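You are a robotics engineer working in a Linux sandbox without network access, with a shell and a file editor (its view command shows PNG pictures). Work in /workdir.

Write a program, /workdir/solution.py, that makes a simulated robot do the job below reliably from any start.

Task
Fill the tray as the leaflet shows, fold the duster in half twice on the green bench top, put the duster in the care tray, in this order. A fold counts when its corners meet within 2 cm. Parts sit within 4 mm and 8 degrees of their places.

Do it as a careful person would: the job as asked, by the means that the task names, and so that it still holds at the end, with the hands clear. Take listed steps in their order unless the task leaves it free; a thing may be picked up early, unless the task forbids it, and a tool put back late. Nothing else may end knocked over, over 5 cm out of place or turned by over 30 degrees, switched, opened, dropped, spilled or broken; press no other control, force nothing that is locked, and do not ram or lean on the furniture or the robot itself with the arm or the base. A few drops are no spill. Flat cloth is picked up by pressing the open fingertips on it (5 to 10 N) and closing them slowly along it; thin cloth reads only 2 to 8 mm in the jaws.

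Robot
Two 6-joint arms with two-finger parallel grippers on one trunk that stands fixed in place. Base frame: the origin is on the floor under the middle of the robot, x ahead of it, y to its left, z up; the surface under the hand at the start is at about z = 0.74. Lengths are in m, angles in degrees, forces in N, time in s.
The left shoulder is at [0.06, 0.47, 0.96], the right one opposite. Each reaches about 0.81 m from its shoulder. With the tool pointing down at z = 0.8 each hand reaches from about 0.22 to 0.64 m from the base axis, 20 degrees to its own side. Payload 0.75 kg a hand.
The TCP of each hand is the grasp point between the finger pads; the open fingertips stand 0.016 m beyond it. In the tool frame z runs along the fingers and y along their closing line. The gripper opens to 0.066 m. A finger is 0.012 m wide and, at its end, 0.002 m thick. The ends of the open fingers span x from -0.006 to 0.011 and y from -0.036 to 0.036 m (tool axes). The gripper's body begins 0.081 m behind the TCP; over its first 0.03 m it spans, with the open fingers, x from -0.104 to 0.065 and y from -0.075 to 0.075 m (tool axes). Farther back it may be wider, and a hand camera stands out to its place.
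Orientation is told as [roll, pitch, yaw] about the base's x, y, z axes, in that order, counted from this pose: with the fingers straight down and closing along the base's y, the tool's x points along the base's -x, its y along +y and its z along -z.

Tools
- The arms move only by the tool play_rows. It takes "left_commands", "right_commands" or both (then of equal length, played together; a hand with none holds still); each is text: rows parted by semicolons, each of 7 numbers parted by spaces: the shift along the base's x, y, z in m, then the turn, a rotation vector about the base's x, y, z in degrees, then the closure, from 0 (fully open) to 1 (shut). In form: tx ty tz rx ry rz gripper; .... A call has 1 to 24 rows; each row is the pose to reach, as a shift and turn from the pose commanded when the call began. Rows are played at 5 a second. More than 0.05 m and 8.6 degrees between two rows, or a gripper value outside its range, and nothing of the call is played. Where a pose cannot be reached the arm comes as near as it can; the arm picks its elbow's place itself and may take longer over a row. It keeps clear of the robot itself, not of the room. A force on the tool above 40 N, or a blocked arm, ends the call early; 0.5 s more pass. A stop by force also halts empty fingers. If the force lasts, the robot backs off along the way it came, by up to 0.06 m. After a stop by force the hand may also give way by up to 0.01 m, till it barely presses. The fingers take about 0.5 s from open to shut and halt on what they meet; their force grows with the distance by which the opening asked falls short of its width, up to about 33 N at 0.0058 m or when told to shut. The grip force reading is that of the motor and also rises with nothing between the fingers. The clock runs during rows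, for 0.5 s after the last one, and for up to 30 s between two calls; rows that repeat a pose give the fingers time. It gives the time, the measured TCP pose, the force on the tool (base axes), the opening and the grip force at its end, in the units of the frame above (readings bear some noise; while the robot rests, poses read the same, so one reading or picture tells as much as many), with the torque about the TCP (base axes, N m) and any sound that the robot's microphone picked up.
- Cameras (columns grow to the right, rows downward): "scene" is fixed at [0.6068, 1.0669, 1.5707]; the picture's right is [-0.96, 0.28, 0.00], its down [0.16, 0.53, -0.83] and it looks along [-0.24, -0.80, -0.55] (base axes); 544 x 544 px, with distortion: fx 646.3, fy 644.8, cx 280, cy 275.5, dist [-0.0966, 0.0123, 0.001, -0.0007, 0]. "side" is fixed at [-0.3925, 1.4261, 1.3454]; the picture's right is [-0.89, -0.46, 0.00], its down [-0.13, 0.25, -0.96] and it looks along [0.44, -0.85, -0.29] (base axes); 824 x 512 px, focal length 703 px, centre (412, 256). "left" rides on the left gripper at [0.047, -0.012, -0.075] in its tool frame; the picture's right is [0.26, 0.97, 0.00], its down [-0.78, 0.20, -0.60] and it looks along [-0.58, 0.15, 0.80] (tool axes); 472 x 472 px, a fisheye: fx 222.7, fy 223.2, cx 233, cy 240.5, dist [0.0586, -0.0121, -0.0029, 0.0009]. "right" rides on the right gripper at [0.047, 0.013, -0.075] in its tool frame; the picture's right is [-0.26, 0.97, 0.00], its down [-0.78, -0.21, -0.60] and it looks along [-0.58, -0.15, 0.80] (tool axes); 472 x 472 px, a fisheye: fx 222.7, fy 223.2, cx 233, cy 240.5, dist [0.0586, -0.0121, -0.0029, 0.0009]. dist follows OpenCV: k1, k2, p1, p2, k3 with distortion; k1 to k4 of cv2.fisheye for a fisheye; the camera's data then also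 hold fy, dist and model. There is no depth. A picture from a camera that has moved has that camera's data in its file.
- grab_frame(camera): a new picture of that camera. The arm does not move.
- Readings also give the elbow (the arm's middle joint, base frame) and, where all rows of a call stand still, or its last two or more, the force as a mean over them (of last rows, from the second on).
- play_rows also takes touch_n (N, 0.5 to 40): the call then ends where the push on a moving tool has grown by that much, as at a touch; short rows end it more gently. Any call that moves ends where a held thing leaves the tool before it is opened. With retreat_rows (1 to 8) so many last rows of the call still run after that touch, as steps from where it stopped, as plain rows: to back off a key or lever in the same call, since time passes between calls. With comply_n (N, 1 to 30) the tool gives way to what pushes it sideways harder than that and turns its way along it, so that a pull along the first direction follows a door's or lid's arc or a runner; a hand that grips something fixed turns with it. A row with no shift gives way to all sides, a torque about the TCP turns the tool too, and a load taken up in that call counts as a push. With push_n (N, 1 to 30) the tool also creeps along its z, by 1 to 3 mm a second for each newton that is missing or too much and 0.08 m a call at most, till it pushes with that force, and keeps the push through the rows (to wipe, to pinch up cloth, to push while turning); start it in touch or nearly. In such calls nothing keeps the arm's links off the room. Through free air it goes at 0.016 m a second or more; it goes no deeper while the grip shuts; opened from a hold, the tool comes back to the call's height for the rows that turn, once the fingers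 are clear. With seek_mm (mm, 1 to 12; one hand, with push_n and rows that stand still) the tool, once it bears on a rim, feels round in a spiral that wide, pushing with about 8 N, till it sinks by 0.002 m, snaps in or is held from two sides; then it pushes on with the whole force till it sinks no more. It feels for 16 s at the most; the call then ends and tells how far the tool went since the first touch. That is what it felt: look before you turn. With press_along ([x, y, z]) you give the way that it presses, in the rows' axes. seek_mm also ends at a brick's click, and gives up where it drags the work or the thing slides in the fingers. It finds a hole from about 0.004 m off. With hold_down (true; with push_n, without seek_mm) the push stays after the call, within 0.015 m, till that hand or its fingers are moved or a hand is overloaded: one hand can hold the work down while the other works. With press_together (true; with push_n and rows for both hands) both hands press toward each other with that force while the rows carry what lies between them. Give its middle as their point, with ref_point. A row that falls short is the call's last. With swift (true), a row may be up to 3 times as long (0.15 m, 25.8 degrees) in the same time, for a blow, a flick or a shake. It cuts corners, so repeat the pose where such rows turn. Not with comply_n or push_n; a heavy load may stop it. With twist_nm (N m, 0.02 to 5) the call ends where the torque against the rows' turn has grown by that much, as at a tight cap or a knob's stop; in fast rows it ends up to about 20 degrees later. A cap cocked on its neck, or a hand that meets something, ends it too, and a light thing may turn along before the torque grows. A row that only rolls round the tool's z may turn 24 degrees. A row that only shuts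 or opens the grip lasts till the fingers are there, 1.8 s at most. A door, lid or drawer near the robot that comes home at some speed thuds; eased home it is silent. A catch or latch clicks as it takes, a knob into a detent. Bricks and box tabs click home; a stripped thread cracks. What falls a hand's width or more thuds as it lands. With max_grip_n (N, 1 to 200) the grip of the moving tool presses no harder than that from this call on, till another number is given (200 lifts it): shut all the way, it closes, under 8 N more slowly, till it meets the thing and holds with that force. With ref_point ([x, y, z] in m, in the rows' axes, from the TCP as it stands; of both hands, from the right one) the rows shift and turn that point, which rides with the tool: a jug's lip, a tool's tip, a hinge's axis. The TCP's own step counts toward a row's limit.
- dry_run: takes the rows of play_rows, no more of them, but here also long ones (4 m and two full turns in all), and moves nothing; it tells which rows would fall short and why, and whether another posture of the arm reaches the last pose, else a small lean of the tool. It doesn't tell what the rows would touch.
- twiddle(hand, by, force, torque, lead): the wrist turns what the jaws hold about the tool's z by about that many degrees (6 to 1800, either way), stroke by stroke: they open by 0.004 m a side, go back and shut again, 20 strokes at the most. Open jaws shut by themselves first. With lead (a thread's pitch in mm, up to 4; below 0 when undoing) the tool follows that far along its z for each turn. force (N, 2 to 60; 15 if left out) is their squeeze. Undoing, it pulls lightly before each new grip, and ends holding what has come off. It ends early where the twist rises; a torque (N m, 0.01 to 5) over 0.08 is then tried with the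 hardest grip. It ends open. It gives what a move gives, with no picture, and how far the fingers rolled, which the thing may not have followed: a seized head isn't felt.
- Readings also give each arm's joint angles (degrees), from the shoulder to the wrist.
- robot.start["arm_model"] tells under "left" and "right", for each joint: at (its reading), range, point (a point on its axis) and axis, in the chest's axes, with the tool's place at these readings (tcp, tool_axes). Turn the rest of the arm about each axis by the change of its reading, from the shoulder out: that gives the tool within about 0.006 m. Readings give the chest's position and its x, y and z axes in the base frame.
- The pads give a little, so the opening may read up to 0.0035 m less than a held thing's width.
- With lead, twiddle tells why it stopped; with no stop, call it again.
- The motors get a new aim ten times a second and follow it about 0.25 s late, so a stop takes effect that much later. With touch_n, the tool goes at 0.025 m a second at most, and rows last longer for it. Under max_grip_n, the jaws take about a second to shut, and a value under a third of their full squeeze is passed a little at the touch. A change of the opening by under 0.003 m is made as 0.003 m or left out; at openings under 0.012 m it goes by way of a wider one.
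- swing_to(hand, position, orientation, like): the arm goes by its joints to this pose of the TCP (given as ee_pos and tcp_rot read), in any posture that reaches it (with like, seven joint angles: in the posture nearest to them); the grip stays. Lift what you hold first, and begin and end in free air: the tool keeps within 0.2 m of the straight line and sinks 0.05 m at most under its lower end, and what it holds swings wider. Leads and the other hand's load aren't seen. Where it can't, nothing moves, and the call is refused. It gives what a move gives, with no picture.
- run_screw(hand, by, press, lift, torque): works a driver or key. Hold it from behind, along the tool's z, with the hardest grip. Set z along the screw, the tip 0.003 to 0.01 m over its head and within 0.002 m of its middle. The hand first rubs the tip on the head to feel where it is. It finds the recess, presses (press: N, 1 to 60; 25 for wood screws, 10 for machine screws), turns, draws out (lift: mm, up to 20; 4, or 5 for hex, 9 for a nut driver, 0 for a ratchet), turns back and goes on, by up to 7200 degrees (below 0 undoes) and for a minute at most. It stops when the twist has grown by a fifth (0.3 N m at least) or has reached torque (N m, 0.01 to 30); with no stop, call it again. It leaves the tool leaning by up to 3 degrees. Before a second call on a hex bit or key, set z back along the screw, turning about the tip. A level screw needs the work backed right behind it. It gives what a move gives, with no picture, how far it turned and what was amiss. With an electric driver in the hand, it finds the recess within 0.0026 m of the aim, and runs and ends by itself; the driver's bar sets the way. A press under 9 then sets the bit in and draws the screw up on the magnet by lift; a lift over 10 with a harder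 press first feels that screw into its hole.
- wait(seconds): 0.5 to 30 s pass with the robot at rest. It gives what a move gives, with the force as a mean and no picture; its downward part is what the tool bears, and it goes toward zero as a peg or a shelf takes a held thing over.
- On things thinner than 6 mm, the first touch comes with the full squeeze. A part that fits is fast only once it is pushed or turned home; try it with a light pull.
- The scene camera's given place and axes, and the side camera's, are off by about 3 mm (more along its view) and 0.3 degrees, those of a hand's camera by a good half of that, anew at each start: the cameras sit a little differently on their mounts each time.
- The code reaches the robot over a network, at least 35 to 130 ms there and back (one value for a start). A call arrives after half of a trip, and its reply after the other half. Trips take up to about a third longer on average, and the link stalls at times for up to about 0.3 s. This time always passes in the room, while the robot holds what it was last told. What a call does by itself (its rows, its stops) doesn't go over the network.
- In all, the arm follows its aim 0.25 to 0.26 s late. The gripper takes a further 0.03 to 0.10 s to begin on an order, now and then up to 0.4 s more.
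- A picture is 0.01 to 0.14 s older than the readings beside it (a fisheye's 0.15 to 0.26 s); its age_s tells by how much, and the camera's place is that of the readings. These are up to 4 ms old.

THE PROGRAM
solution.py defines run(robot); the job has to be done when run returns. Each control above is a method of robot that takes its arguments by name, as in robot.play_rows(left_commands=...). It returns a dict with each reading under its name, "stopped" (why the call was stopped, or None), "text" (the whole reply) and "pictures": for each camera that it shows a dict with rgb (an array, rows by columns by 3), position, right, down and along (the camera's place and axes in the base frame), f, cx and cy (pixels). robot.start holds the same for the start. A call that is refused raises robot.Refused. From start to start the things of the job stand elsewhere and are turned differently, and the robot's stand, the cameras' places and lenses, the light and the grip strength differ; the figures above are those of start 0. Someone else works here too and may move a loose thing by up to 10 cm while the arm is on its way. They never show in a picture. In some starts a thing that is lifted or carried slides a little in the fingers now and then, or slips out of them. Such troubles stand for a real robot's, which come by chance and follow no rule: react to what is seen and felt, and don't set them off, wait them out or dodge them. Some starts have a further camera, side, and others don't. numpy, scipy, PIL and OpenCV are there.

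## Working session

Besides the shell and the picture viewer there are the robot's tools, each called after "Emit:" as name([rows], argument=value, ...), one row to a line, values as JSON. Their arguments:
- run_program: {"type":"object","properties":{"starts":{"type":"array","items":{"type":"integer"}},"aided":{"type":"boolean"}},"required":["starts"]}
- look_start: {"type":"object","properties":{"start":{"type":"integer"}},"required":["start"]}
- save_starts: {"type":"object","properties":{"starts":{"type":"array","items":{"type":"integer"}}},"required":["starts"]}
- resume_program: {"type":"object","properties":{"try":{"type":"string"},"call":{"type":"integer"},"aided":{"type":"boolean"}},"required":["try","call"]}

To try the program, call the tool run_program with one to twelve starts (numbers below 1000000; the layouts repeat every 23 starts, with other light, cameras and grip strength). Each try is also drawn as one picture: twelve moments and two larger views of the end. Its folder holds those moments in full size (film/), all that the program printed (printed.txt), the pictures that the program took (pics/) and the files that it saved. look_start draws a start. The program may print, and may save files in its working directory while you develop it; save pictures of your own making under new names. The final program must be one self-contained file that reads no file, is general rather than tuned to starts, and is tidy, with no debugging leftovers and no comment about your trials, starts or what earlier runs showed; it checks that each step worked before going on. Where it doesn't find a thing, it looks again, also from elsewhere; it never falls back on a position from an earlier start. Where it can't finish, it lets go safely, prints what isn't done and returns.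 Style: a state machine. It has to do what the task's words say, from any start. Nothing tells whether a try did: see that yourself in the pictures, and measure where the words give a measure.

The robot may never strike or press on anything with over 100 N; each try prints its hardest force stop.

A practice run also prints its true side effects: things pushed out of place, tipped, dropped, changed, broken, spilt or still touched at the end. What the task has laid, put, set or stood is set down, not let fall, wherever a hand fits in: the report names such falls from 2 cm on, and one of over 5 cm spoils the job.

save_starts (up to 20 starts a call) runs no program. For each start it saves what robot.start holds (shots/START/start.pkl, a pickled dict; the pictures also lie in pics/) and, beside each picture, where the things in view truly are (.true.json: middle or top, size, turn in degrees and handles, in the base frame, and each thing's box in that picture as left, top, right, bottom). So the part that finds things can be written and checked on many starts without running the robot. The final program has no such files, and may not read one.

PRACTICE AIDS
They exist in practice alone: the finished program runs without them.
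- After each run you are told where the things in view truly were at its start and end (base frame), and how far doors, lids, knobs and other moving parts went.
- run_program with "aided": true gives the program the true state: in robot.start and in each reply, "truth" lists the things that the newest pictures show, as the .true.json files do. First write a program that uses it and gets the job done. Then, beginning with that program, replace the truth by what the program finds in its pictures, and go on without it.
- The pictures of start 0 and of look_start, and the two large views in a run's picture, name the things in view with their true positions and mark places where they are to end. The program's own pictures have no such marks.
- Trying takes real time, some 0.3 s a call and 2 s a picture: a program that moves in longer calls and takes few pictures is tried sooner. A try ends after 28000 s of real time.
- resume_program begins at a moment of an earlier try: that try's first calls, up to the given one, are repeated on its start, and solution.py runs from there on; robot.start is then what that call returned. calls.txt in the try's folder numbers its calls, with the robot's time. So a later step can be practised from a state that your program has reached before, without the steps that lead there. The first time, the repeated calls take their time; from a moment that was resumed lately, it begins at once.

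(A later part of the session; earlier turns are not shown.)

```bash
cd /workdir; cat src/s4b_handling.py src/s5_cloth.py
```

```text
# ---------------------------------------------------------------- hands on cloth

FINGERTIPS = pose([0.0035, 0, TIP])   # the point between the fingers' ends, in the tool's frame
DOWN = [0, 0, -1]


def fingertips(arm):
    return (arm.pose @ FINGERTIPS)[:3, 3]


def over(spot, yaw, lean=0.0, toward=None):
    """The TCP pose that has the fingertips at this spot."""
    return tool(spot, yaw, lean, toward) @ inverse(FINGERTIPS)


class Handling:
    """The ways in which the fingers work on cloth that lies on the bench."""

    PUSH = 10

    def __init__(self, body):
        self.body = body

    def press(self, hands, opening, push=PUSH):
        """Sets the fingertips on the cloth, both hands at once so that neither drags it from under the other."""
        body = self.body
        body.go({arm: [raised(arm.pose, 0.08), (shifted(hand, UP * 0.06), opening), shifted(hand, UP * 0.03)]
                 for arm, hand in hands.items()}, rest=1)
        for arm, hand in hands.items():
            body.come_down(arm, shifted(hand, UP * 0.016), within=0.0012, tries=4)
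        body.shift({arm: [UP * (hand[2, 3] - arm.pos[2]) * share for share in (0.3, 0.6, 0.8, 1)] for arm, hand in hands.items()})
        self.level(hands, push)

    def level(self, arms, push):
        """Rolls each pressing hand till the torque shows that its two fingers share the load."""
        def roll(arm):
            return np.degrees(np.arcsin(arm.pose[2, 1]))

        axes = {arm: unit(np.cross(arm.pose[:3, 1], UP)) for arm in arms}
        steps = {arm: np.clip(-roll(arm), -8, 8) for arm in arms}
        for _ in range(8):
            self.body.shift({arm: [np.r_[0, 0, 0, axes[arm] * steps[arm]]] * 3 for arm in arms}, push_n=push, press_along=DOWN)
            pressing = {arm: arm.force[2] > push - 3 for arm in arms}
            for arm in arms:
                uneven = -(arm.torque @ axes[arm]) / (max(arm.force[2], 3) * (arm.width / 2 + 0.003))
                side = np.sign(uneven) * (abs(uneven) > 0.4 and pressing[arm] and arm.width > 0.025)
                steps[arm] = -side * np.clip(side * roll(arm), 0.3, 8)
            if all(pressing.values()) and not any(steps.values()):
                break

    def stroke(self, arms, opening, push, drift=None):
        """Takes the fingers slowly to an opening while they press; each hand may drift by some step meanwhile."""
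        for _ in range(3):
            count = int(max(abs(opening - arm.width) for arm in arms) / 0.008) + 1
            rows = {arm: [(shifted(arm.reading, share * (drift[arm] if drift else 0)), arm.width + share * (opening - arm.width))
                          for share in np.r_[np.arange(1, count + 1) / count, 1]] for arm in arms}
            if not self.body.play(rows, push_n=push, press_along=DOWN):
                break
            drift = None

    def pinch(self, hands, opening, push=PUSH):
        """Gathers a ridge of cloth between the fingers and lifts it a little."""
        self.press(hands, opening, push)
        self.stroke(hands, 0, push)
        self.lift(hands, 0.03)
        if not all(self.holds(arm) for arm in hands):
            raise Setback("the fingers missed the duster")

    def lift(self, arms, height):
        self.body.shift({arm: [UP * h for h in np.linspace(0, height, int(height / 0.02) + 2)[1:]] for arm in arms})

    @staticmethod
    def holds(arm):
        return 0.0005 < arm.width < 0.025

    def carry(self, paths, **options):
        self.body.go(paths, **{"step": 0.02, "rest": 1, **options})
        if not all(self.holds(arm) for arm in paths):
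            raise Setback("the duster slipped out of the fingers")

    def stretch(self, most):
        """Draws the hands apart till the cloth between them is taut, or to the most it can be; gives the span then."""
        left, right = self.body.arms
        for _ in range(5):
            across = fingertips(left) - fingertips(right)
            slack = most - dist(across, 0)
            if slack < 0.003 or (right.force - left.force) @ unit(across) > 15:
                break
            steps = np.outer(np.linspace(0, slack / 2 + 0.001, int(slack / 0.016) + 3)[1:], unit(across))
            self.body.shift({left: steps, right: -steps}, touch_n=7)
        return dist(fingertips(left), fingertips(right))

    def release(self, arms, opening=0.04, away=np.zeros(3)):
        """Opens the fingers and takes them up; on the way they may tip the ridge over that they held."""
        self.body.grip({arm: opening for arm in arms}, rest=2)
        self.body.shift({arm: [UP * h + away * min(h, 0.03) for h in (0.008, 0.016, 0.028, 0.05, 0.08)] for arm in arms})

    def brush(self, arm, hand, drift):
        """Opens the fingers just above the cloth, while the hand drifts by some step."""
        self.press({arm: hand}, 0.012, 6)
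        clear = shifted(arm.pose, UP * 0.005)
        self.body.come_down(arm, clear, within=0.0015, tries=4)
        self.body.play({arm: [(shifted(arm.reading, share * drift), 0.012 + share * 0.054) for share in (0.25, 0.5, 0.75, 1, 1)]})
        self.lift([arm], 0.06)

    def slide(self, arm, middle, target, turned):
        """Shifts and turns lying cloth under the open fingertips."""
        self.press({arm: over(middle, arm.azimuth(middle) - turned / 2, 24)}, FULL_OPEN)
        goal = nudged(arm.pose, np.r_[(target - fingertips(arm))[:2], 0, 0, 0, turned])
        for _ in range(6):
            miss = offset(arm.pose, goal) * [1, 1, 0, 0, 0, 1]
            if dist(miss[:2], 0) < 0.012 and abs(miss[5]) < 5:
                break
            share = 1 / max(1, abs(miss[5]) / 45, dist(miss[:2], 0) / 0.12)
            self.body.move({arm: [nudged(arm.pose, miss * share * s) for s in (0.33, 0.67, 1)]}, step=0.012, swing=5, push_n=self.PUSH, press_along=DOWN)
            self.level([arm], self.PUSH)
        self.lift([arm], 0.06)


class Folding:
    """Spreads the duster, folds it and puts it into the tray.

    Limp cloth is laid flat by drawing it up over the bench's front edge; spreading and both folds make use of that."""

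    # The fingertips' ways for laying the hanging duster down: x from the front edge, and height.
    LAY_FORTH = [(-0.03, 0.33), (-0.03, 0.215), (0.08, 0.195), (0.2, 0.09), (0.27, 0.03), (0.305, 0.008)]
    LAY_BACK = [(0.34, 0.32), (0.345, 0.29), (0.29, 0.25), (0.2, 0.175), (0.11, 0.085), (0.055, 0.03), (0.028, 0.008)]
    FOLDS = [((0.014, 0.014), (15, 15), FULL_OPEN), ((0.03, 0.016), (22, 36), FULL_OPEN)]   # each hand's inset and lean; the opening

    def __init__(self, body, site):
        self.body, self.site, self.hands = body, site, Handling(body)
        self.left, self.right = body.arms
        self.outline = self.spot = None
        self.edges = []           # sightings of the bench's front edge
        self.plan = None          # what the next state is to work on
        self.held = []            # where the hands let go of the duster after the last hang
        self.smoothed = False
        self.folds = 0
        self.facing = 0.0         # the heading of the last crease's side
        self.random = np.random.default_rng(0)

    @property
    def front(self):
        """The x of the bench's front edge."""
        return float(np.median(self.edges))

    @property
    def place(self):
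        """The middle of the spot where the duster is spread."""
        tray = apply(self.site.tray.frame, np.array([[1, 1, 0], [-1, 1, 0]]) * np.r_[TRAY.HALF, 0])
        return at((self.front + 0.03 + SIDE / 2, max(0.0, tray[:, 1].max() + SIDE / 2 + 0.05)))

    def both(self):
        return zip(self.body.arms, (1, -1))

    @staticmethod
    def leaning(arm, pos, yaw, least=0):
        """The fingertips at pos, leaning away from the shoulder as far as the reach asks."""
        poses = [over(pos, yaw, lean, arm.azimuth(pos)) for lean in range(least, 81, 2)]
        return next((hand for hand in poses if arm.stretch(hand) < arm.LONGEST - 0.005), poses[-1])

    @staticmethod
    def level(arm, pos, closing):
        """A pose with both fingertips on the bench at pos and the closing line near a heading; None if out of reach."""
        azimuth = arm.azimuth(pos)
        side = wrap(closing - 90 - azimuth, 180)
        for share in (1, 0.8, 0.6, 0.4, 0.2, 0):
            for lean in range(0, int(25 + 20 * (1 - share * abs(side) / 90)), 2):
                hand = over(pos, azimuth + share * side, lean)
                if arm.reaches(hand) and arm.reaches(shifted(hand, UP * 0.06)):
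                    return hand
        return None

    def find_front(self):
        """Has both hands look down on the bench's front edge."""
        for x, yaw in ((0.3, 10), (0.35, 40), (0.27, -20), (0.4, 0)):
            self.body.go({arm: [raised(arm.pose, 0.15), (tool(at((x, 0.17 * side), 0.2), -yaw * side), FULL_OPEN)] for arm, side in self.both()}, rest=2)
            self.edges += [x for arm in self.body.arms for x in [self.body.picture(arm).find_bench_edge()] if x is not None]
            if len(self.edges) > 1:
                return
        raise Setback("the bench's edge was not found")

    def look(self):
        """Looks the duster over from above with both hands, till its whole outline is known."""
        body, pictures, spot = self.body, [], self.spot
        if spot is None:
            seen = self.site.CELLS[self.site.yellow]
            spot = np.median(seen, axis=0) if len(seen) else (0.45, 0.1)
        for attempt, yaw in enumerate((80, 50, 85, 20, 80)):
            middle = at((np.clip(spot[0], 0.32, 0.52), np.clip(spot[1], -0.3, 0.3)), 0.26)
            body.go({arm: [raised(arm.pose, 0.12), (self.leaning(arm, middle + [0, 0.12 * side, 0], -yaw * side, 16), FULL_OPEN)]
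                     for arm, side in self.both()}, rest=2)
            pictures += [body.picture(arm) for arm in body.arms]
            self.outline = outline = Outline(pictures)
            if not outline.found:
                spot = (0.42, 0.25 * (-1) ** attempt)
            elif len(outline.unseen):
                spot = (outline.middle + outline.unseen.mean(axis=0)) / 2
            else:
                break
        if not outline.found:
            raise Setback("the duster was not found on the bench")
        self.spot = outline.middle
        return outline

    def spread(self):
        """Looks how the duster lies and chooses the next step to get it flat."""
        if not self.edges:
            self.find_front()
        self.folds = 0
        outline = self.look()
        smoothed, self.smoothed = self.smoothed, False
        if outline.area > 0.9 * SIDE ** 2 and outline.misfit(SIDE, SIDE) < 0.015 and outline.stray < 0.02:
            cuts, askew = outline.cuts(), wrap(heading(outline.corners[1] - outline.corners[0]), 90)
            if cuts.max() < 0.009 and outline.stray < 0.012 and abs(askew) < 25 and dist(outline.middle, self.place) < 0.07:
                return State.FOLD
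            if cuts.max() >= 0.009 and not smoothed:
                self.plan = outline.corners[cuts.argmax()]
                return State.SMOOTH
        tips = [tip for tip in outline.tips() if tip.pos[0] > self.front - 0.005]
        return self.choose_pair(tips) or self.choose_tip(tips)

    def choose_pair(self, tips):
        """Plans to hang the duster by the two tips that are most likely neighbouring corners, and not by the same two again."""
        chance = {tip: (tip.odds + 0.08) * self.random.uniform(0.7, 1) for tip in tips}
        again = {tip: any(dist(tip.pos, spot) < 0.08 for spot in self.held) for tip in tips}
        across = 0.5 if self.outline.area < 0.4 * SIDE ** 2 else 0
        pairs = [(chance[a] * chance[b] * np.interp(dist(a.pos, b.pos) / SIDE, [0.45, 0.85, 1.05, 1.15], [0, 1, 1, across])
                  * (0.03 if again[a] and again[b] else 1), a, b) for a in tips for b in tips if 20 < heading(a.pos - b.pos) < 160]
        for worth, a, b in sorted(pairs, key=lambda pair: -pair[0]):
            hands = {self.left: self.corner_pinch(self.left, a, b), self.right: self.corner_pinch(self.right, b, a)}
            if worth > 0.015 and all(hands.values()):
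                whole = self.outline.area > 0.6 * SIDE ** 2 or (self.outline.bow(a, b) < 0.015 and 0.9 < dist(a.pos, b.pos) / SIDE < 1.05)
                beyond = np.cross(self.outline.middle - b.pos, unit(a.pos - b.pos))[2] > 0.04
                self.plan = hands, SIDE - 0.075 if whole else 0.32, beyond
                return State.HANG
        return None

    def corner_pinch(self, arm, tip, other):
        """The pose for a pinch at a tip, and the turn that leaves it untwisted on the way to the other; None if out of reach."""
        half = np.sign(wrap(tip.inward - heading(other.pos - tip.pos))) * min(tip.angles[1] / 2, 45)
        edge = tip.inward - half
        spot = tip.pos + (0.029 * along(edge) + 0.011 * along(edge + 2 * half) if abs(half) > 32 else 0.028 * along(tip.inward))
        hand = self.level(arm, spot, edge if abs(half) > 32 else tip.inward)
        return None if hand is None or spot[0] < self.front + 0.012 else (hand, wrap(-90 * np.sign(arm.shoulder[1]) - edge))

    def choose_tip(self, tips):
        """Plans to drag the duster by one tip."""
        singles = [((tip.odds + 0.05) * self.random.uniform(0.6, 1) * (tilt(hand) - 80), arm, hand) for arm in self.body.arms for tip in tips
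                   for hand in [self.level(arm, tip.pos + 0.026 * along(tip.inward), tip.inward)] if hand is not None]
        if not singles:
            raise Setback("the duster is out of reach")
        self.plan = max(singles, key=lambda single: single[0])[1:]
        return State.DRAG

    def take(self, hands, opening, push=Handling.PUSH):
        for arm in self.body.arms:
            if arm not in hands:
                self.body.park(arm)
        self.body.go({arm: [raised(arm.pose, 0.12), (shifted(hand, UP * 0.09), opening)] for arm, hand in hands.items()})
        self.hands.pinch(hands, opening, push)

    def draw_out(self, arm):
        """Lets the duster hang from one hand and lays it along the bench."""
        self.spot, self.held, side = self.place, [], np.sign(arm.shoulder[1])
        course = [(-0.13, 0.42), (-0.13, 0.42), (-0.13, 0.38), (-0.06, 0.23), (0.05, 0.09), (0.16 + 0.04 * side, 0.02)]
        spots = [at(self.spot + [-0.03, side * y, 0], height) for y, height in course]
        first = fingertips(arm) + UP * np.clip(BENCH_Z + 0.3 - arm.pos[2], 0, 0.2)
        self.body.move({arm: [self.leaning(arm, first, heading(arm.pose[:3, 1]) - 90)]
                        + [self.leaning(arm, spot, arm.azimuth(spot)) for spot in spots]}, step=0.03, rest=1)
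        self.hands.release([arm])

    def drag(self):
        arm, hand = self.plan
        self.take({arm: hand}, 0.04, 7)
        self.draw_out(arm)
        return State.SPREAD

    def hang(self):
        """Lets the duster hang from both hands, stretches it, and lays it down on the side of the hands where it lay."""
        (pinches, most, beyond), arms = self.plan, self.body.arms
        self.take({arm: pinches[arm][0] for arm in arms}, 0.04, 10 if self.outline.area > 0.6 * SIDE ** 2 else 6)
        self.spot = self.place
        across = fingertips(self.left) - fingertips(self.right)
        start, span, turned = fingertips(self.right) + across / 2, dist(across[:2], 0), wrap(90 - heading(across))
        first = {arm: arm.azimuth(arm.pos) + wrap(heading(arm.pose[:3, 1]) - 90 - arm.azimuth(arm.pos)) for arm in arms}
        last = {arm: side * np.clip(side * (first[arm] + pinches[arm][1]), -80, 15) for arm, side in self.both()}

        def paths(course):
            return {arm: [self.leaning(arm, middle + side * span / 2 * along(90 - turned * (1 - share)), first[arm] + share * (last[arm] - first[arm]))
                          for middle, share in course] for arm, side in self.both()}

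        span = min(span, most)
        top = at((self.front + (0.2 if beyond else 0.08), self.spot[1]), 0.33)
        self.hands.carry(paths([(start + UP * 0.12, 0)] + [(at(start, 0.26) * (1 - s) + top * s, s) for s in (0.25, 0.5, 0.75, 1)]), step=0.03)
        span = self.hands.stretch(most)
        self.spot = self.spot + [0, max(0, span - 0.21) / 2, 0]
        lay = paths([(at((self.front + x, self.spot[1]), height), 1) for x, height in (self.LAY_BACK if beyond else self.LAY_FORTH)])
        for arm in arms:
            flat = self.level(arm, apply(lay[arm][-1], FINGERTIPS[:3, 3]), last[arm] + 90)
            if flat is not None and dist(offset(flat, lay[arm][-1])[3:], 0) < 45:
                lay[arm][-1] = flat
        self.hands.carry(lay, step=0.025)
        self.held = [fingertips(arm) for arm in arms]
        self.hands.level(arms, 6)
        self.hands.stroke(arms, FULL_OPEN, 6, {arm: np.array([0, 0.025 * side, 0]) for arm, side in self.both()})
        self.hands.lift(arms, 0.06)
        return State.SPREAD

    def smooth(self):
        """Brushes a corner that stands up outward."""
        inward = heading(self.outline.middle - self.plan)
        arm = self.left if self.plan[1] > self.outline.middle[1] else self.right
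        hand = self.level(arm, self.plan + 0.042 * along(inward), inward)
        self.smoothed = True
        if hand is not None:
            self.hands.brush(arm, hand, -0.012 * along(inward))
        return State.SPREAD

    def slide(self):
        """Turns the folded duster and takes it to its place."""
        middle = self.outline.middle
        arm = self.left if middle[1] > -0.03 else self.right
        self.body.park(self.body.other(arm))
        self.spot, self.facing = self.place + [0.01, 0, 0], self.facing + self.plan
        self.hands.slide(arm, middle, self.spot, self.plan)
        return State.REVIEW

    def abreast(self, span, leans, course):
        """Paths for the hands side by side, facing each other. The course gives x from the front edge, height and pitch."""
        return {arm: [pose(at((self.front + x, self.place[1] + side * span / 2), height), turn([0, pitch, 0])) @ over(np.zeros(3), -90 * side, lean)
                      for x, height, pitch in course] for (arm, side), lean in zip(self.both(), leans)}

    def fold(self):
        """Lifts the duster by its middle line, so that the halves hang together, and lays both the same way."""
        body, hands, arms = self.body, self.hands, self.body.arms
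        insets, leans, opening = self.FOLDS[self.folds]
        sides = {arm: self.outline.side(90 * side) for arm, side in self.both()}
        body.go({arm: [over((a + b) / 2 + UP * 0.13, heading(b - a) + 90, lean - 5)] for (arm, (a, b)), lean in zip(sides.items(), leans)}, rest=2)
        close = {arm: Outline([body.picture(arm)]) for arm in arms}
        frames = [close[arm].measure(*sides[arm]) if close[arm].found else None for arm in arms]
        if any(frame is None for frame in frames):
            raise Setback("the duster no longer lies as it did")
        if self.folds:
            frames[1] = frames[0] @ pose([0, apply(inverse(frames[0]), frames[1][:3, 3])[1], 0], turn(UP * 180))
        hands.pinch({arm: over(apply(frame, [0, inset, 0]), heading(frame[:3, 1]), lean)
                     for arm, frame, inset, lean in zip(arms, frames, insets, leans)}, opening)
        span = dist(fingertips(self.left), fingertips(self.right))
        hands.carry({arm: [shifted(arm.pose, UP * 0.12)] for arm in arms})
        hands.carry(self.abreast(span, leans, [(0.08, 0.16, 0)]), step=0.025)
        span = hands.stretch(SIDE / (1 + self.folds) - sum(insets) + 0.004 - 0.008 * self.folds)
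        course = [(-0.03, 0.16, 10), (-0.03, 0.075, 15), (0.03, 0.07, 25), (0.09, 0.05, 35), (0.15, 0.02, 35), (0.18, 0.008, 35), (0.19, 0.003, 35)]
        hands.carry(self.abreast(span, leans, course), step=0.018)
        hands.release(arms, 0.022, np.array([1.3, 0, 0]))
        self.folds, self.facing, self.spot, self.held = self.folds + 1, 0.0, at((self.front + 0.14, self.place[1])), []
        return State.REVIEW

    def peel(self):
        """Takes the top layer of a badly folded duster by its open corner and shakes the folds out."""
        corner = self.outline.side(self.facing + 90)[1]
        inward = heading(self.outline.middle - corner)
        self.folds = 0
        self.take({self.left: self.level(self.left, corner + 0.034 * along(inward), inward)}, 0.036, 6)
        self.draw_out(self.left)
        return State.SPREAD

    def review(self):
        """Looks whether the last fold is good, and what comes next."""
        outline = self.look()
        if outline.misfit(SIDE / self.folds, SIDE / 2) > 0.03:
            return State.PEEL if self.folds == 2 else State.SPREAD
        if self.folds == 2:
            return State.STOW
        start, end = outline.side(self.facing)
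        self.facing = heading(end - start) - 90
        self.plan = np.clip(wrap(-90 - self.facing), -105, 105)
        return State.SLIDE if abs(self.plan) > 18 or dist(outline.middle, self.place) > 0.06 else State.FOLD

    def stow(self):
        """Takes the folded duster by its closed corner, which ties all layers, and draws it into the tray."""
        body, site, arm = self.body, self.site, self.right
        body.park(self.left)
        body.travel(arm, tool(apply(site.tray.frame, [0, 0, 0.22]), 0, 5))
        site.look(arm, hunt=True)
        corner = self.outline.side(self.facing)[0]
        inward = unit(self.outline.middle - corner)
        yaw = heading(inward) - 90
        self.take({arm: over(corner + 0.028 * inward, yaw, 15)}, 0.05)
        course = [(-0.078, 0.205, 0.075), (-0.078, 0.145, 0.075), (-0.043, 0.075, 0.06), (-0.008, 0.005, 0.04), (0.017, -0.045, 0.02), (0.027, -0.06, 0.008)]
        self.hands.carry({arm: [over(fingertips(arm) + UP * 0.035, yaw, 15)] + [site.tray.frame @ over(spot, 35, 15) for spot in course]}, step=0.018)
        self.hands.release([arm], 0.03)
        return State.CONFIRM

    def confirm(self):
        self.body.travel(self.right, tool(apply(self.site.tray.frame, [0, 0, 0.2]), 0, 0))
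        self.body.picture(self.right)
        return State.DONE

    def recover(self):
        """After a setback: lays down what the hands have lifted, clears them, and starts from a new look."""
        body = self.body
        holding = [arm for arm in body.arms if self.hands.holds(arm) and arm.aim_width == 0]
        if any(fingertips(arm)[2] > BENCH_Z + 0.05 or fingertips(arm)[0] < self.front + 0.02 for arm in holding):
            ahead = max(0.0, self.front + 0.1 - min(fingertips(arm)[0] for arm in body.arms))
            body.move({arm: [raised(arm.pose, 0.16), shifted(raised(arm.pose, 0.16), [ahead, 0, 0])] for arm in body.arms}, step=0.03)
            body.grip({body.other(holding[0]): FULL_OPEN}, rest=2)
            body.park(body.other(holding[0]))
            self.draw_out(holding[0])
            self.folds = 0
        elif holding:
            body.shift({arm: [UP * (BENCH_Z + 0.012 - fingertips(arm)[2])] * 2 for arm in holding})
        body.grip({arm: FULL_OPEN for arm in body.arms}, rest=2)
        body.move({arm: [raised(arm.pose, 0.15)] for arm in body.arms}, step=0.025)
        return State.REVIEW if self.folds else State.SPREAD
```

```bash
cd /workdir; cat src/s3_site.py src/s3b_outline.py src/s9_main.py
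```

```text
# ---------------------------------------------------------------- the bench

class Load:
    """A part in a hand: its frame is in the tool's, with y along the closing line."""

    def __init__(self, arm, part, frame):
        self.arm, self.part, self.frame = arm, part, frame

    @property
    def pose(self):
        return self.arm.pose @ self.frame

    @property
    def gripped(self):
        return self.arm.width > self.part.radius

    def hand_for(self, frame):
        return frame @ inverse(self.frame)


class Site:
    """What the hand cameras have shown of the bench."""

    CELLS = np.stack(np.meshgrid(np.arange(0.2, 0.8, 0.01), np.arange(-0.8, 0.66, 0.01)), axis=-1).reshape(-1, 2)
    CLOTH_HEIGHT = 0.065

    def __init__(self, body):
        self.body, self.atlas = body, Atlas(body.arms)
        self.bare = np.zeros(len(self.CELLS), bool)
        self.yellow = np.zeros(len(self.CELLS), bool)
        self.parts = []           # the marks of the parts that are still on the bench
        self.tray = None
        self.tray_touched = False
        self.tray_seen = None     # the tray's frame in the last picture
        self.filled = 0           # how many of the leaflet's steps are done
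        self.load = None

    def look(self, arm, hunt=False):
        """Takes a picture and notes what it shows; gives it and the marks of the parts in it."""
        picture = self.body.picture(arm)
        if self.load and self.load.arm is arm:
            self.see_load(picture)
        tray = self.see_tray(picture, hunt)
        fits = self.see_parts(picture)
        known = self.parts + ([self.tray] if self.tray and not self.tray_touched else [])
        everything = fits + ([tray] if tray else [])
        marks = dict(zip(everything, self.atlas.add(picture, everything, known)))
        self.tray_seen = tray and tray.frame
        if tray:
            self.tray, self.tray_touched = marks[tray], False
        seen = [marks[fit] for fit in fits]
        self.parts = seen + [m for m in self.parts if m not in seen and not self.is_gone(m, picture, seen)]
        self.see_ground(picture)
        return picture, seen

    def see_load(self, picture):
        load = self.load
        guess = picture.hand @ load.frame
        fit = picture.fit(load.part, guess, [0.002, 0.0005, 0.002, 0.6, 2, 0.01], (5, 3, 2))
        if not fit.good(0.7):
            slid = [nudged(guess, np.r_[-drop * UP, 0, 0, 0]) @ pose(UP * load.part.grip, turn([0, lean, 0])) @ pose(-UP * load.part.grip)
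                    for drop in (0, 0.006, 0.012) for lean in (-16, -8, 0, 8, 16)]
            others = [picture.fit(load.part, frame, [0.004, 0.0005, 0.004, 0.6, 6, 0.01], (10, 7, 5, 3, 2)) for frame in slid]
            fit = max([fit] + others, key=lambda f: f.share)
        if fit.good():
            load.frame = inverse(picture.hand) @ fit.frame
        picture.hide(apply(picture.hand @ load.frame, load.part.hull()))

    def see_tray(self, picture, hunt):
        fit = None
        if self.tray and dist(self.tray.pos[:2], picture.pos[:2]) < 0.3:
            shown = picture.open.copy()
            for step in range(self.filled):
                picture.hide(apply(self.tray.frame @ TRAY.seat(step), TRAY.POCKETS[step][0].hull()))
            fit = picture.fit_tray(self.tray.frame)
            picture.open = shown
        return fit or (picture.find_tray() if hunt else None)

    def see_parts(self, picture):
        def where(points):
            near = np.linalg.norm(points - picture.pos[:2], axis=1) < min(0.3, 1.5 * (picture.pos[2] - BENCH_Z))
            return near & (points[:, 0] > 0.2) & (points[:, 0] < 0.7) & (self.from_tray(points) > 0.005)

        wanted = [pocket[0] for pocket in TRAY.POCKETS[self.filled + bool(self.load):]]
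        slack = [0.004, 0.004, 0.004, 3, 3, 0.01]
        found = [fit for part in PARTS if part in wanted for fit in picture.search(part, [pose(at((0, 0)))], where, slack)
                 if fit.good(0.65 if part is CORK else 0.6)]
        again = [picture.fit_part(m.shape, m.frame, slack) for m in self.parts if where(m.pos[None, :2])[0]]
        found = [fit for fit in found + [f for f in again if f.good(0.65) and f.rate > 0.35] if tilt(fit.frame) < 12]
        fits = []
        for fit in sorted(found, key=lambda f: -f.rate * f.share):
            apart = all(dist(fit.pos, f.pos) > 0.8 * (fit.shape.radius + f.shape.radius) for f in fits)
            if apart and sum(f.shape is fit.shape for f in fits) < wanted.count(fit.shape):
                fits.append(fit)
        return fits

    def is_gone(self, mark, picture, seen):
        if any(dist(mark.pos, m.pos) < mark.shape.radius + m.shape.radius + 0.005 for m in seen):
            return True
        axis = apply(mark.frame, UP * np.linspace(0.2, 0.9, 4)[:, None] * mark.shape.height)
        green = sample(picture.like(COLOUR["bench"]), picture.pixels(axis)) > 0.6
        return dist(mark.pos[:2], picture.pos[:2]) < 0.2 and picture.sees(axis).all() and green.all()

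    def see_ground(self, picture):
        for mark in self.parts:
            picture.hide(apply(mark.frame, mark.shape.hull()))
        points = np.c_[self.CELLS, np.full(len(self.CELLS), BENCH_Z)]
        slant = np.linalg.norm(self.CELLS - picture.pos[:2], axis=1) / (picture.pos[2] - BENCH_Z)
        shown, pixels = picture.sees(points), picture.pixels(points)
        bare, yellow = (sample(picture.like(COLOUR[name]), pixels) > 0.4 for name in ("bench", "cloth"))
        steep = shown & (slant < 0.7)
        self.bare[steep], self.yellow[steep] = bare[steep], yellow[steep]
        self.bare |= shown & bare & (slant < 1.5)
        self.yellow &= ~self.bare & (self.from_tray(self.CELLS) > 0.01)

    def from_tray(self, points):
        """How far these points (x, y) lie outside the tray."""
        if not self.tray:
            return np.ones(len(points))
        local = (points - self.tray.pos[:2]) @ self.tray.frame[:2, :2]
        return (np.abs(local) - TRAY.HALF).max(axis=1)

    def obstacles(self, but=None):
        """Rows of x, y, radius and height."""
        parts = [[*m.pos[:2], m.shape.radius, m.shape.height] for m in self.parts if m is not but]
        cloth = [[*cell, -0.01, self.CLOTH_HEIGHT] for cell in self.CELLS[self.yellow]]
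        tray = [[*cell, 0.005, TRAY.HEIGHT] for cell in self.CELLS[np.abs(self.from_tray(self.CELLS) + 0.005) < 0.006]]
        return np.array(parts + cloth + tray + [[9, 9, 0, 0]])


# ---------------------------------------------------------------- the duster as it lies

SIDE = 0.288                      # the duster's side


class Tip:
    """A point of the outline that may be one of the duster's corners."""

    def __init__(self, ring, index):
        around = np.roll(ring, -index, axis=0)
        self.index, self.pos = index, at(around[0])
        self.angles = [wrap(heading(around[-n] - around[0]) - heading(around[n] - around[0]) - 180) + 180 for n in (6, 12, 25)]
        self.inward = heading(unit(around[15] - around[0]) + unit(around[-15] - around[0]))
        self.bent = sum(from_line(side, side[0], side[-1]).max() for side in (around[3:30], around[-30:-3]))
        near, middle, _ = self.angles
        self.odds = np.exp(-(max(near - 105, 0) / 25) ** 2 - (max(middle - 97, 0) / 20) ** 2) / (1 + (self.bent / 0.012) ** 2)


class Outline:
    """The duster's outline, put together from pictures. Its ring runs anticlockwise."""

    STEP, FIRST = 0.002, np.array([0.14, -0.7])
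    GRID = np.stack(np.meshgrid(np.arange(0.14, 0.82, STEP), np.arange(-0.7, 0.66, STEP), [BENCH_Z + 0.002]), axis=-1)[:, :, 0]

    def __init__(self, pictures, floor=0.0):
        sums, weights = np.zeros(self.GRID.shape), np.full(self.GRID.shape[:2], 1e-9)
        for picture in pictures:
            pixels = picture.pixels(self.GRID + UP * floor)
            weight = sample(picture.open, pixels) * (0.3 / np.linalg.norm(self.GRID - picture.pos, axis=2)) ** 6
            likes = np.dstack([picture.like(COLOUR[name]) for name in ("cloth", "bench", "wood")])
            sums, weights = sums + weight[..., None] * sample(likes, pixels), weights + weight
        cloth, bench, wood = np.moveaxis(sums, 2, 0) / weights
        votes = cloth - np.maximum(np.maximum(bench, wood), 0.25)
        self.known = weights > 0.01
        mask = np.uint8((votes > 0) & self.known)
        contours, _ = cv2.findContours(cv2.morphologyEx(mask, cv2.MORPH_CLOSE, np.ones((3, 3))), cv2.RETR_EXTERNAL, cv2.CHAIN_APPROX_NONE)
        contour = max(contours, key=cv2.contourArea, default=np.zeros((1, 1, 2), np.int32))
        self.area = cv2.contourArea(contour) * self.STEP ** 2
        self.found = self.area > 0.006
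        if self.found:
            self.mask = cv2.drawContours(0 * mask, [contour], 0, 1, -1)
            self.middle = at(self.GRID[self.mask > 0].mean(axis=0))
            self.unseen = self.GRID[(cv2.dilate(self.mask, np.ones((5, 5))) > 0) & ~self.known]
            self.ring = self.trace(contour[:, 0] if cv2.contourArea(contour, True) > 0 else contour[::-1, 0], votes)
            self.corners, self.stray = self.quad()

    def trace(self, cells, votes):
        """Evenly spaced points along the line where the votes change sign."""
        votes = cv2.GaussianBlur(votes.astype(np.float32), (0, 0), 0.7)
        field, points = np.dstack([votes, *np.gradient(votes)[::-1]]), cells.astype(float)
        for _ in range(2):
            vote, slope = np.split(sample(field, points), [1], axis=1)
            points -= np.clip(vote * slope / ((slope ** 2).sum(axis=1, keepdims=True) + 0.01), -0.6, 0.6)
        points = sum(np.roll(points, n, axis=0) for n in (-1, 0, 0, 1)) / 4 * self.STEP + self.FIRST
        run = np.cumsum(np.linalg.norm(points - np.roll(points, 1, axis=0), axis=1))
        return np.stack([np.interp(np.arange(0, run[-1], self.STEP), run, c, period=run[-1]) for c in points.T], axis=1)

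    def tips(self):
        ahead, behind = (np.roll(self.ring, n, axis=0) - self.ring for n in (-8, 8))
        sharp = (unit(ahead) * unit(behind)).sum(axis=1) - 2 * (ahead[:, 0] * behind[:, 1] < ahead[:, 1] * behind[:, 0])
        peak = sharp >= np.max([np.roll(sharp, n) for n in range(-10, 11)], axis=0)
        return [Tip(self.ring, i) for i in np.flatnonzero(peak & (sharp > -0.87))]

    def bow(self, one, other):
        """How far the outline strays from a straight line between two tips."""
        ring, steps = np.roll(self.ring, -one.index, axis=0), (other.index - one.index) % len(self.ring)
        return min(from_line(part, ring[0], ring[steps]).max() for part in (ring[:steps + 1], ring[steps:]))

    def quad(self):
        """Four corners that span the outline, anticlockwise, and how far the outline strays from their sides."""
        corners = cv2.boxPoints(cv2.minAreaRect(self.ring.astype(np.float32))).astype(float)
        corners = corners[np.argsort([heading(c - self.middle[:2]) for c in corners])]
        for _ in range(3):
            away = np.array([from_line(self.ring, a, b) for a, b in zip(corners, np.roll(corners, -1, axis=0))])
            lines = []
            for i in range(4):
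                own = self.ring[away.argmin(axis=0) == i]
                if len(own) < 10:
                    return np.array([at(c) for c in corners]), 1.0
                dx, dy, x, y = cv2.fitLine(own.astype(np.float32), cv2.DIST_L1, 0, 1e-4, 1e-3)[:, 0]
                lines.append(np.cross([x, y, 1], [x + dx, y + dy, 1]))
            meets = np.cross(np.roll(lines, 1, axis=0), lines)
            corners = meets[:, :2] / (meets[:, 2:] + 1e-12)
        return np.array([at(c) for c in corners]), float(away.min(axis=0).max())

    def side(self, facing):
        """The ends of the side that faces nearest to a heading."""
        ends = zip(self.corners, np.roll(self.corners, -1, axis=0))
        return min(ends, key=lambda side: abs(wrap(heading(side[1] - side[0]) - 90 - facing)))

    def misfit(self, length, breadth):
        """How far the four sides and the diagonals are from those of a rectangle."""
        sides = np.linalg.norm(self.corners - np.roll(self.corners, 1, axis=0), axis=1)
        skew = abs(dist(*self.corners[::2]) - dist(*self.corners[1::2])) / 2
        return max(skew, min(np.abs(np.roll(sides, n) - [length, breadth] * 2).max() for n in (0, 1)))

    def cuts(self):
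        """For each corner: how much of it is missing, as when it stands up."""
        ahead, behind = (unit(np.roll(self.corners, n, axis=0) - self.corners) for n in (-1, 1))
        true = [self.corner(*corner) for corner in zip(self.corners, ahead, behind)]
        return np.array([0.03 if corner is None else np.linalg.norm(self.ring - corner[:2], axis=1).min() for corner in true])

    def measure(self, start, end):
        """A side that should run from start to end: the frame at its true middle, with x along it and y inward."""
        half, frame = dist(start, end) / 2, pose((start + end) / 2, turn(UP * heading(end - start)))
        x, y = ((self.ring - frame[:2, 3]) @ frame[:2, :2]).T
        ends = [x[(np.abs(x - sign * half) < 0.022) & (np.abs(y - 0.027) < 0.015)] for sign in (-1, 1)]
        flanks = [y[(np.abs(x - place) < 0.018) & (np.abs(y) < 0.022)] for place in (0.028 - half, 0, half - 0.028)]
        if min(map(len, ends + flanks)) < 8:
            return None
        first, middle, last = map(np.median, flanks)
        return frame @ pose([sum(map(np.median, ends)) / 2, middle, 0], turn(UP * heading([2 * half - 0.056, last - first])))

    def corner(self, guess, one, other):
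        """The true place of a corner near the guess, from which the sides run in these two directions."""
        axes = np.array([one, other])
        for reach in (0.03, 0.012):
            local = (self.ring - guess[:2]) @ axes[:, :2].T
            facing = (np.roll(local, -2, axis=0) - np.roll(local, 2, axis=0)) ** 2
            sides = [local[(np.abs(local[:, 1 - i] - 0.02) < reach + 0.002) & (np.abs(local[:, i]) < reach) & (facing[:, i] < facing[:, 1 - i]), i] for i in (0, 1)]
            if min(map(len, sides)) < 5:
                return None
            guess = guess + np.array([np.median(side) for side in sides]) @ axes
        return guess


# ---------------------------------------------------------------- the state machine

class Job:
    SETBACKS = 5

    def __init__(self, robot):
        self.body = Body(robot)
        self.site = Site(self.body)
        self.filling = filling = Filling(self.body, self.site)
        self.folding = folding = Folding(self.body, self.site)
        self.handlers = {State.SURVEY: filling.survey, State.CHOOSE: filling.choose, State.SEARCH: filling.search,
                         State.PICK: filling.pick, State.RELAY: filling.relay, State.INSERT: filling.insert,
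                         State.CHECK: filling.check, State.SPREAD: folding.spread, State.DRAG: folding.drag,
                         State.HANG: folding.hang, State.SMOOTH: folding.smooth, State.SLIDE: folding.slide, State.PEEL: folding.peel,
                         State.FOLD: folding.fold, State.REVIEW: folding.review, State.STOW: folding.stow,
                         State.CONFIRM: folding.confirm}

    def run(self):
        state, setbacks, steps = State.SURVEY, 0, 0
        while state is not State.DONE and setbacks < self.SETBACKS and steps < 60:
            steps += 1
            try:
                state = self.handlers[state]()
            except Setback as setback:
                setbacks += 1
                print(f"{state.name.lower()}: {str(setback)[:90]}")
                state = self.handlers[state].__self__.recover()


def run(robot):
    Job(robot).run()
```

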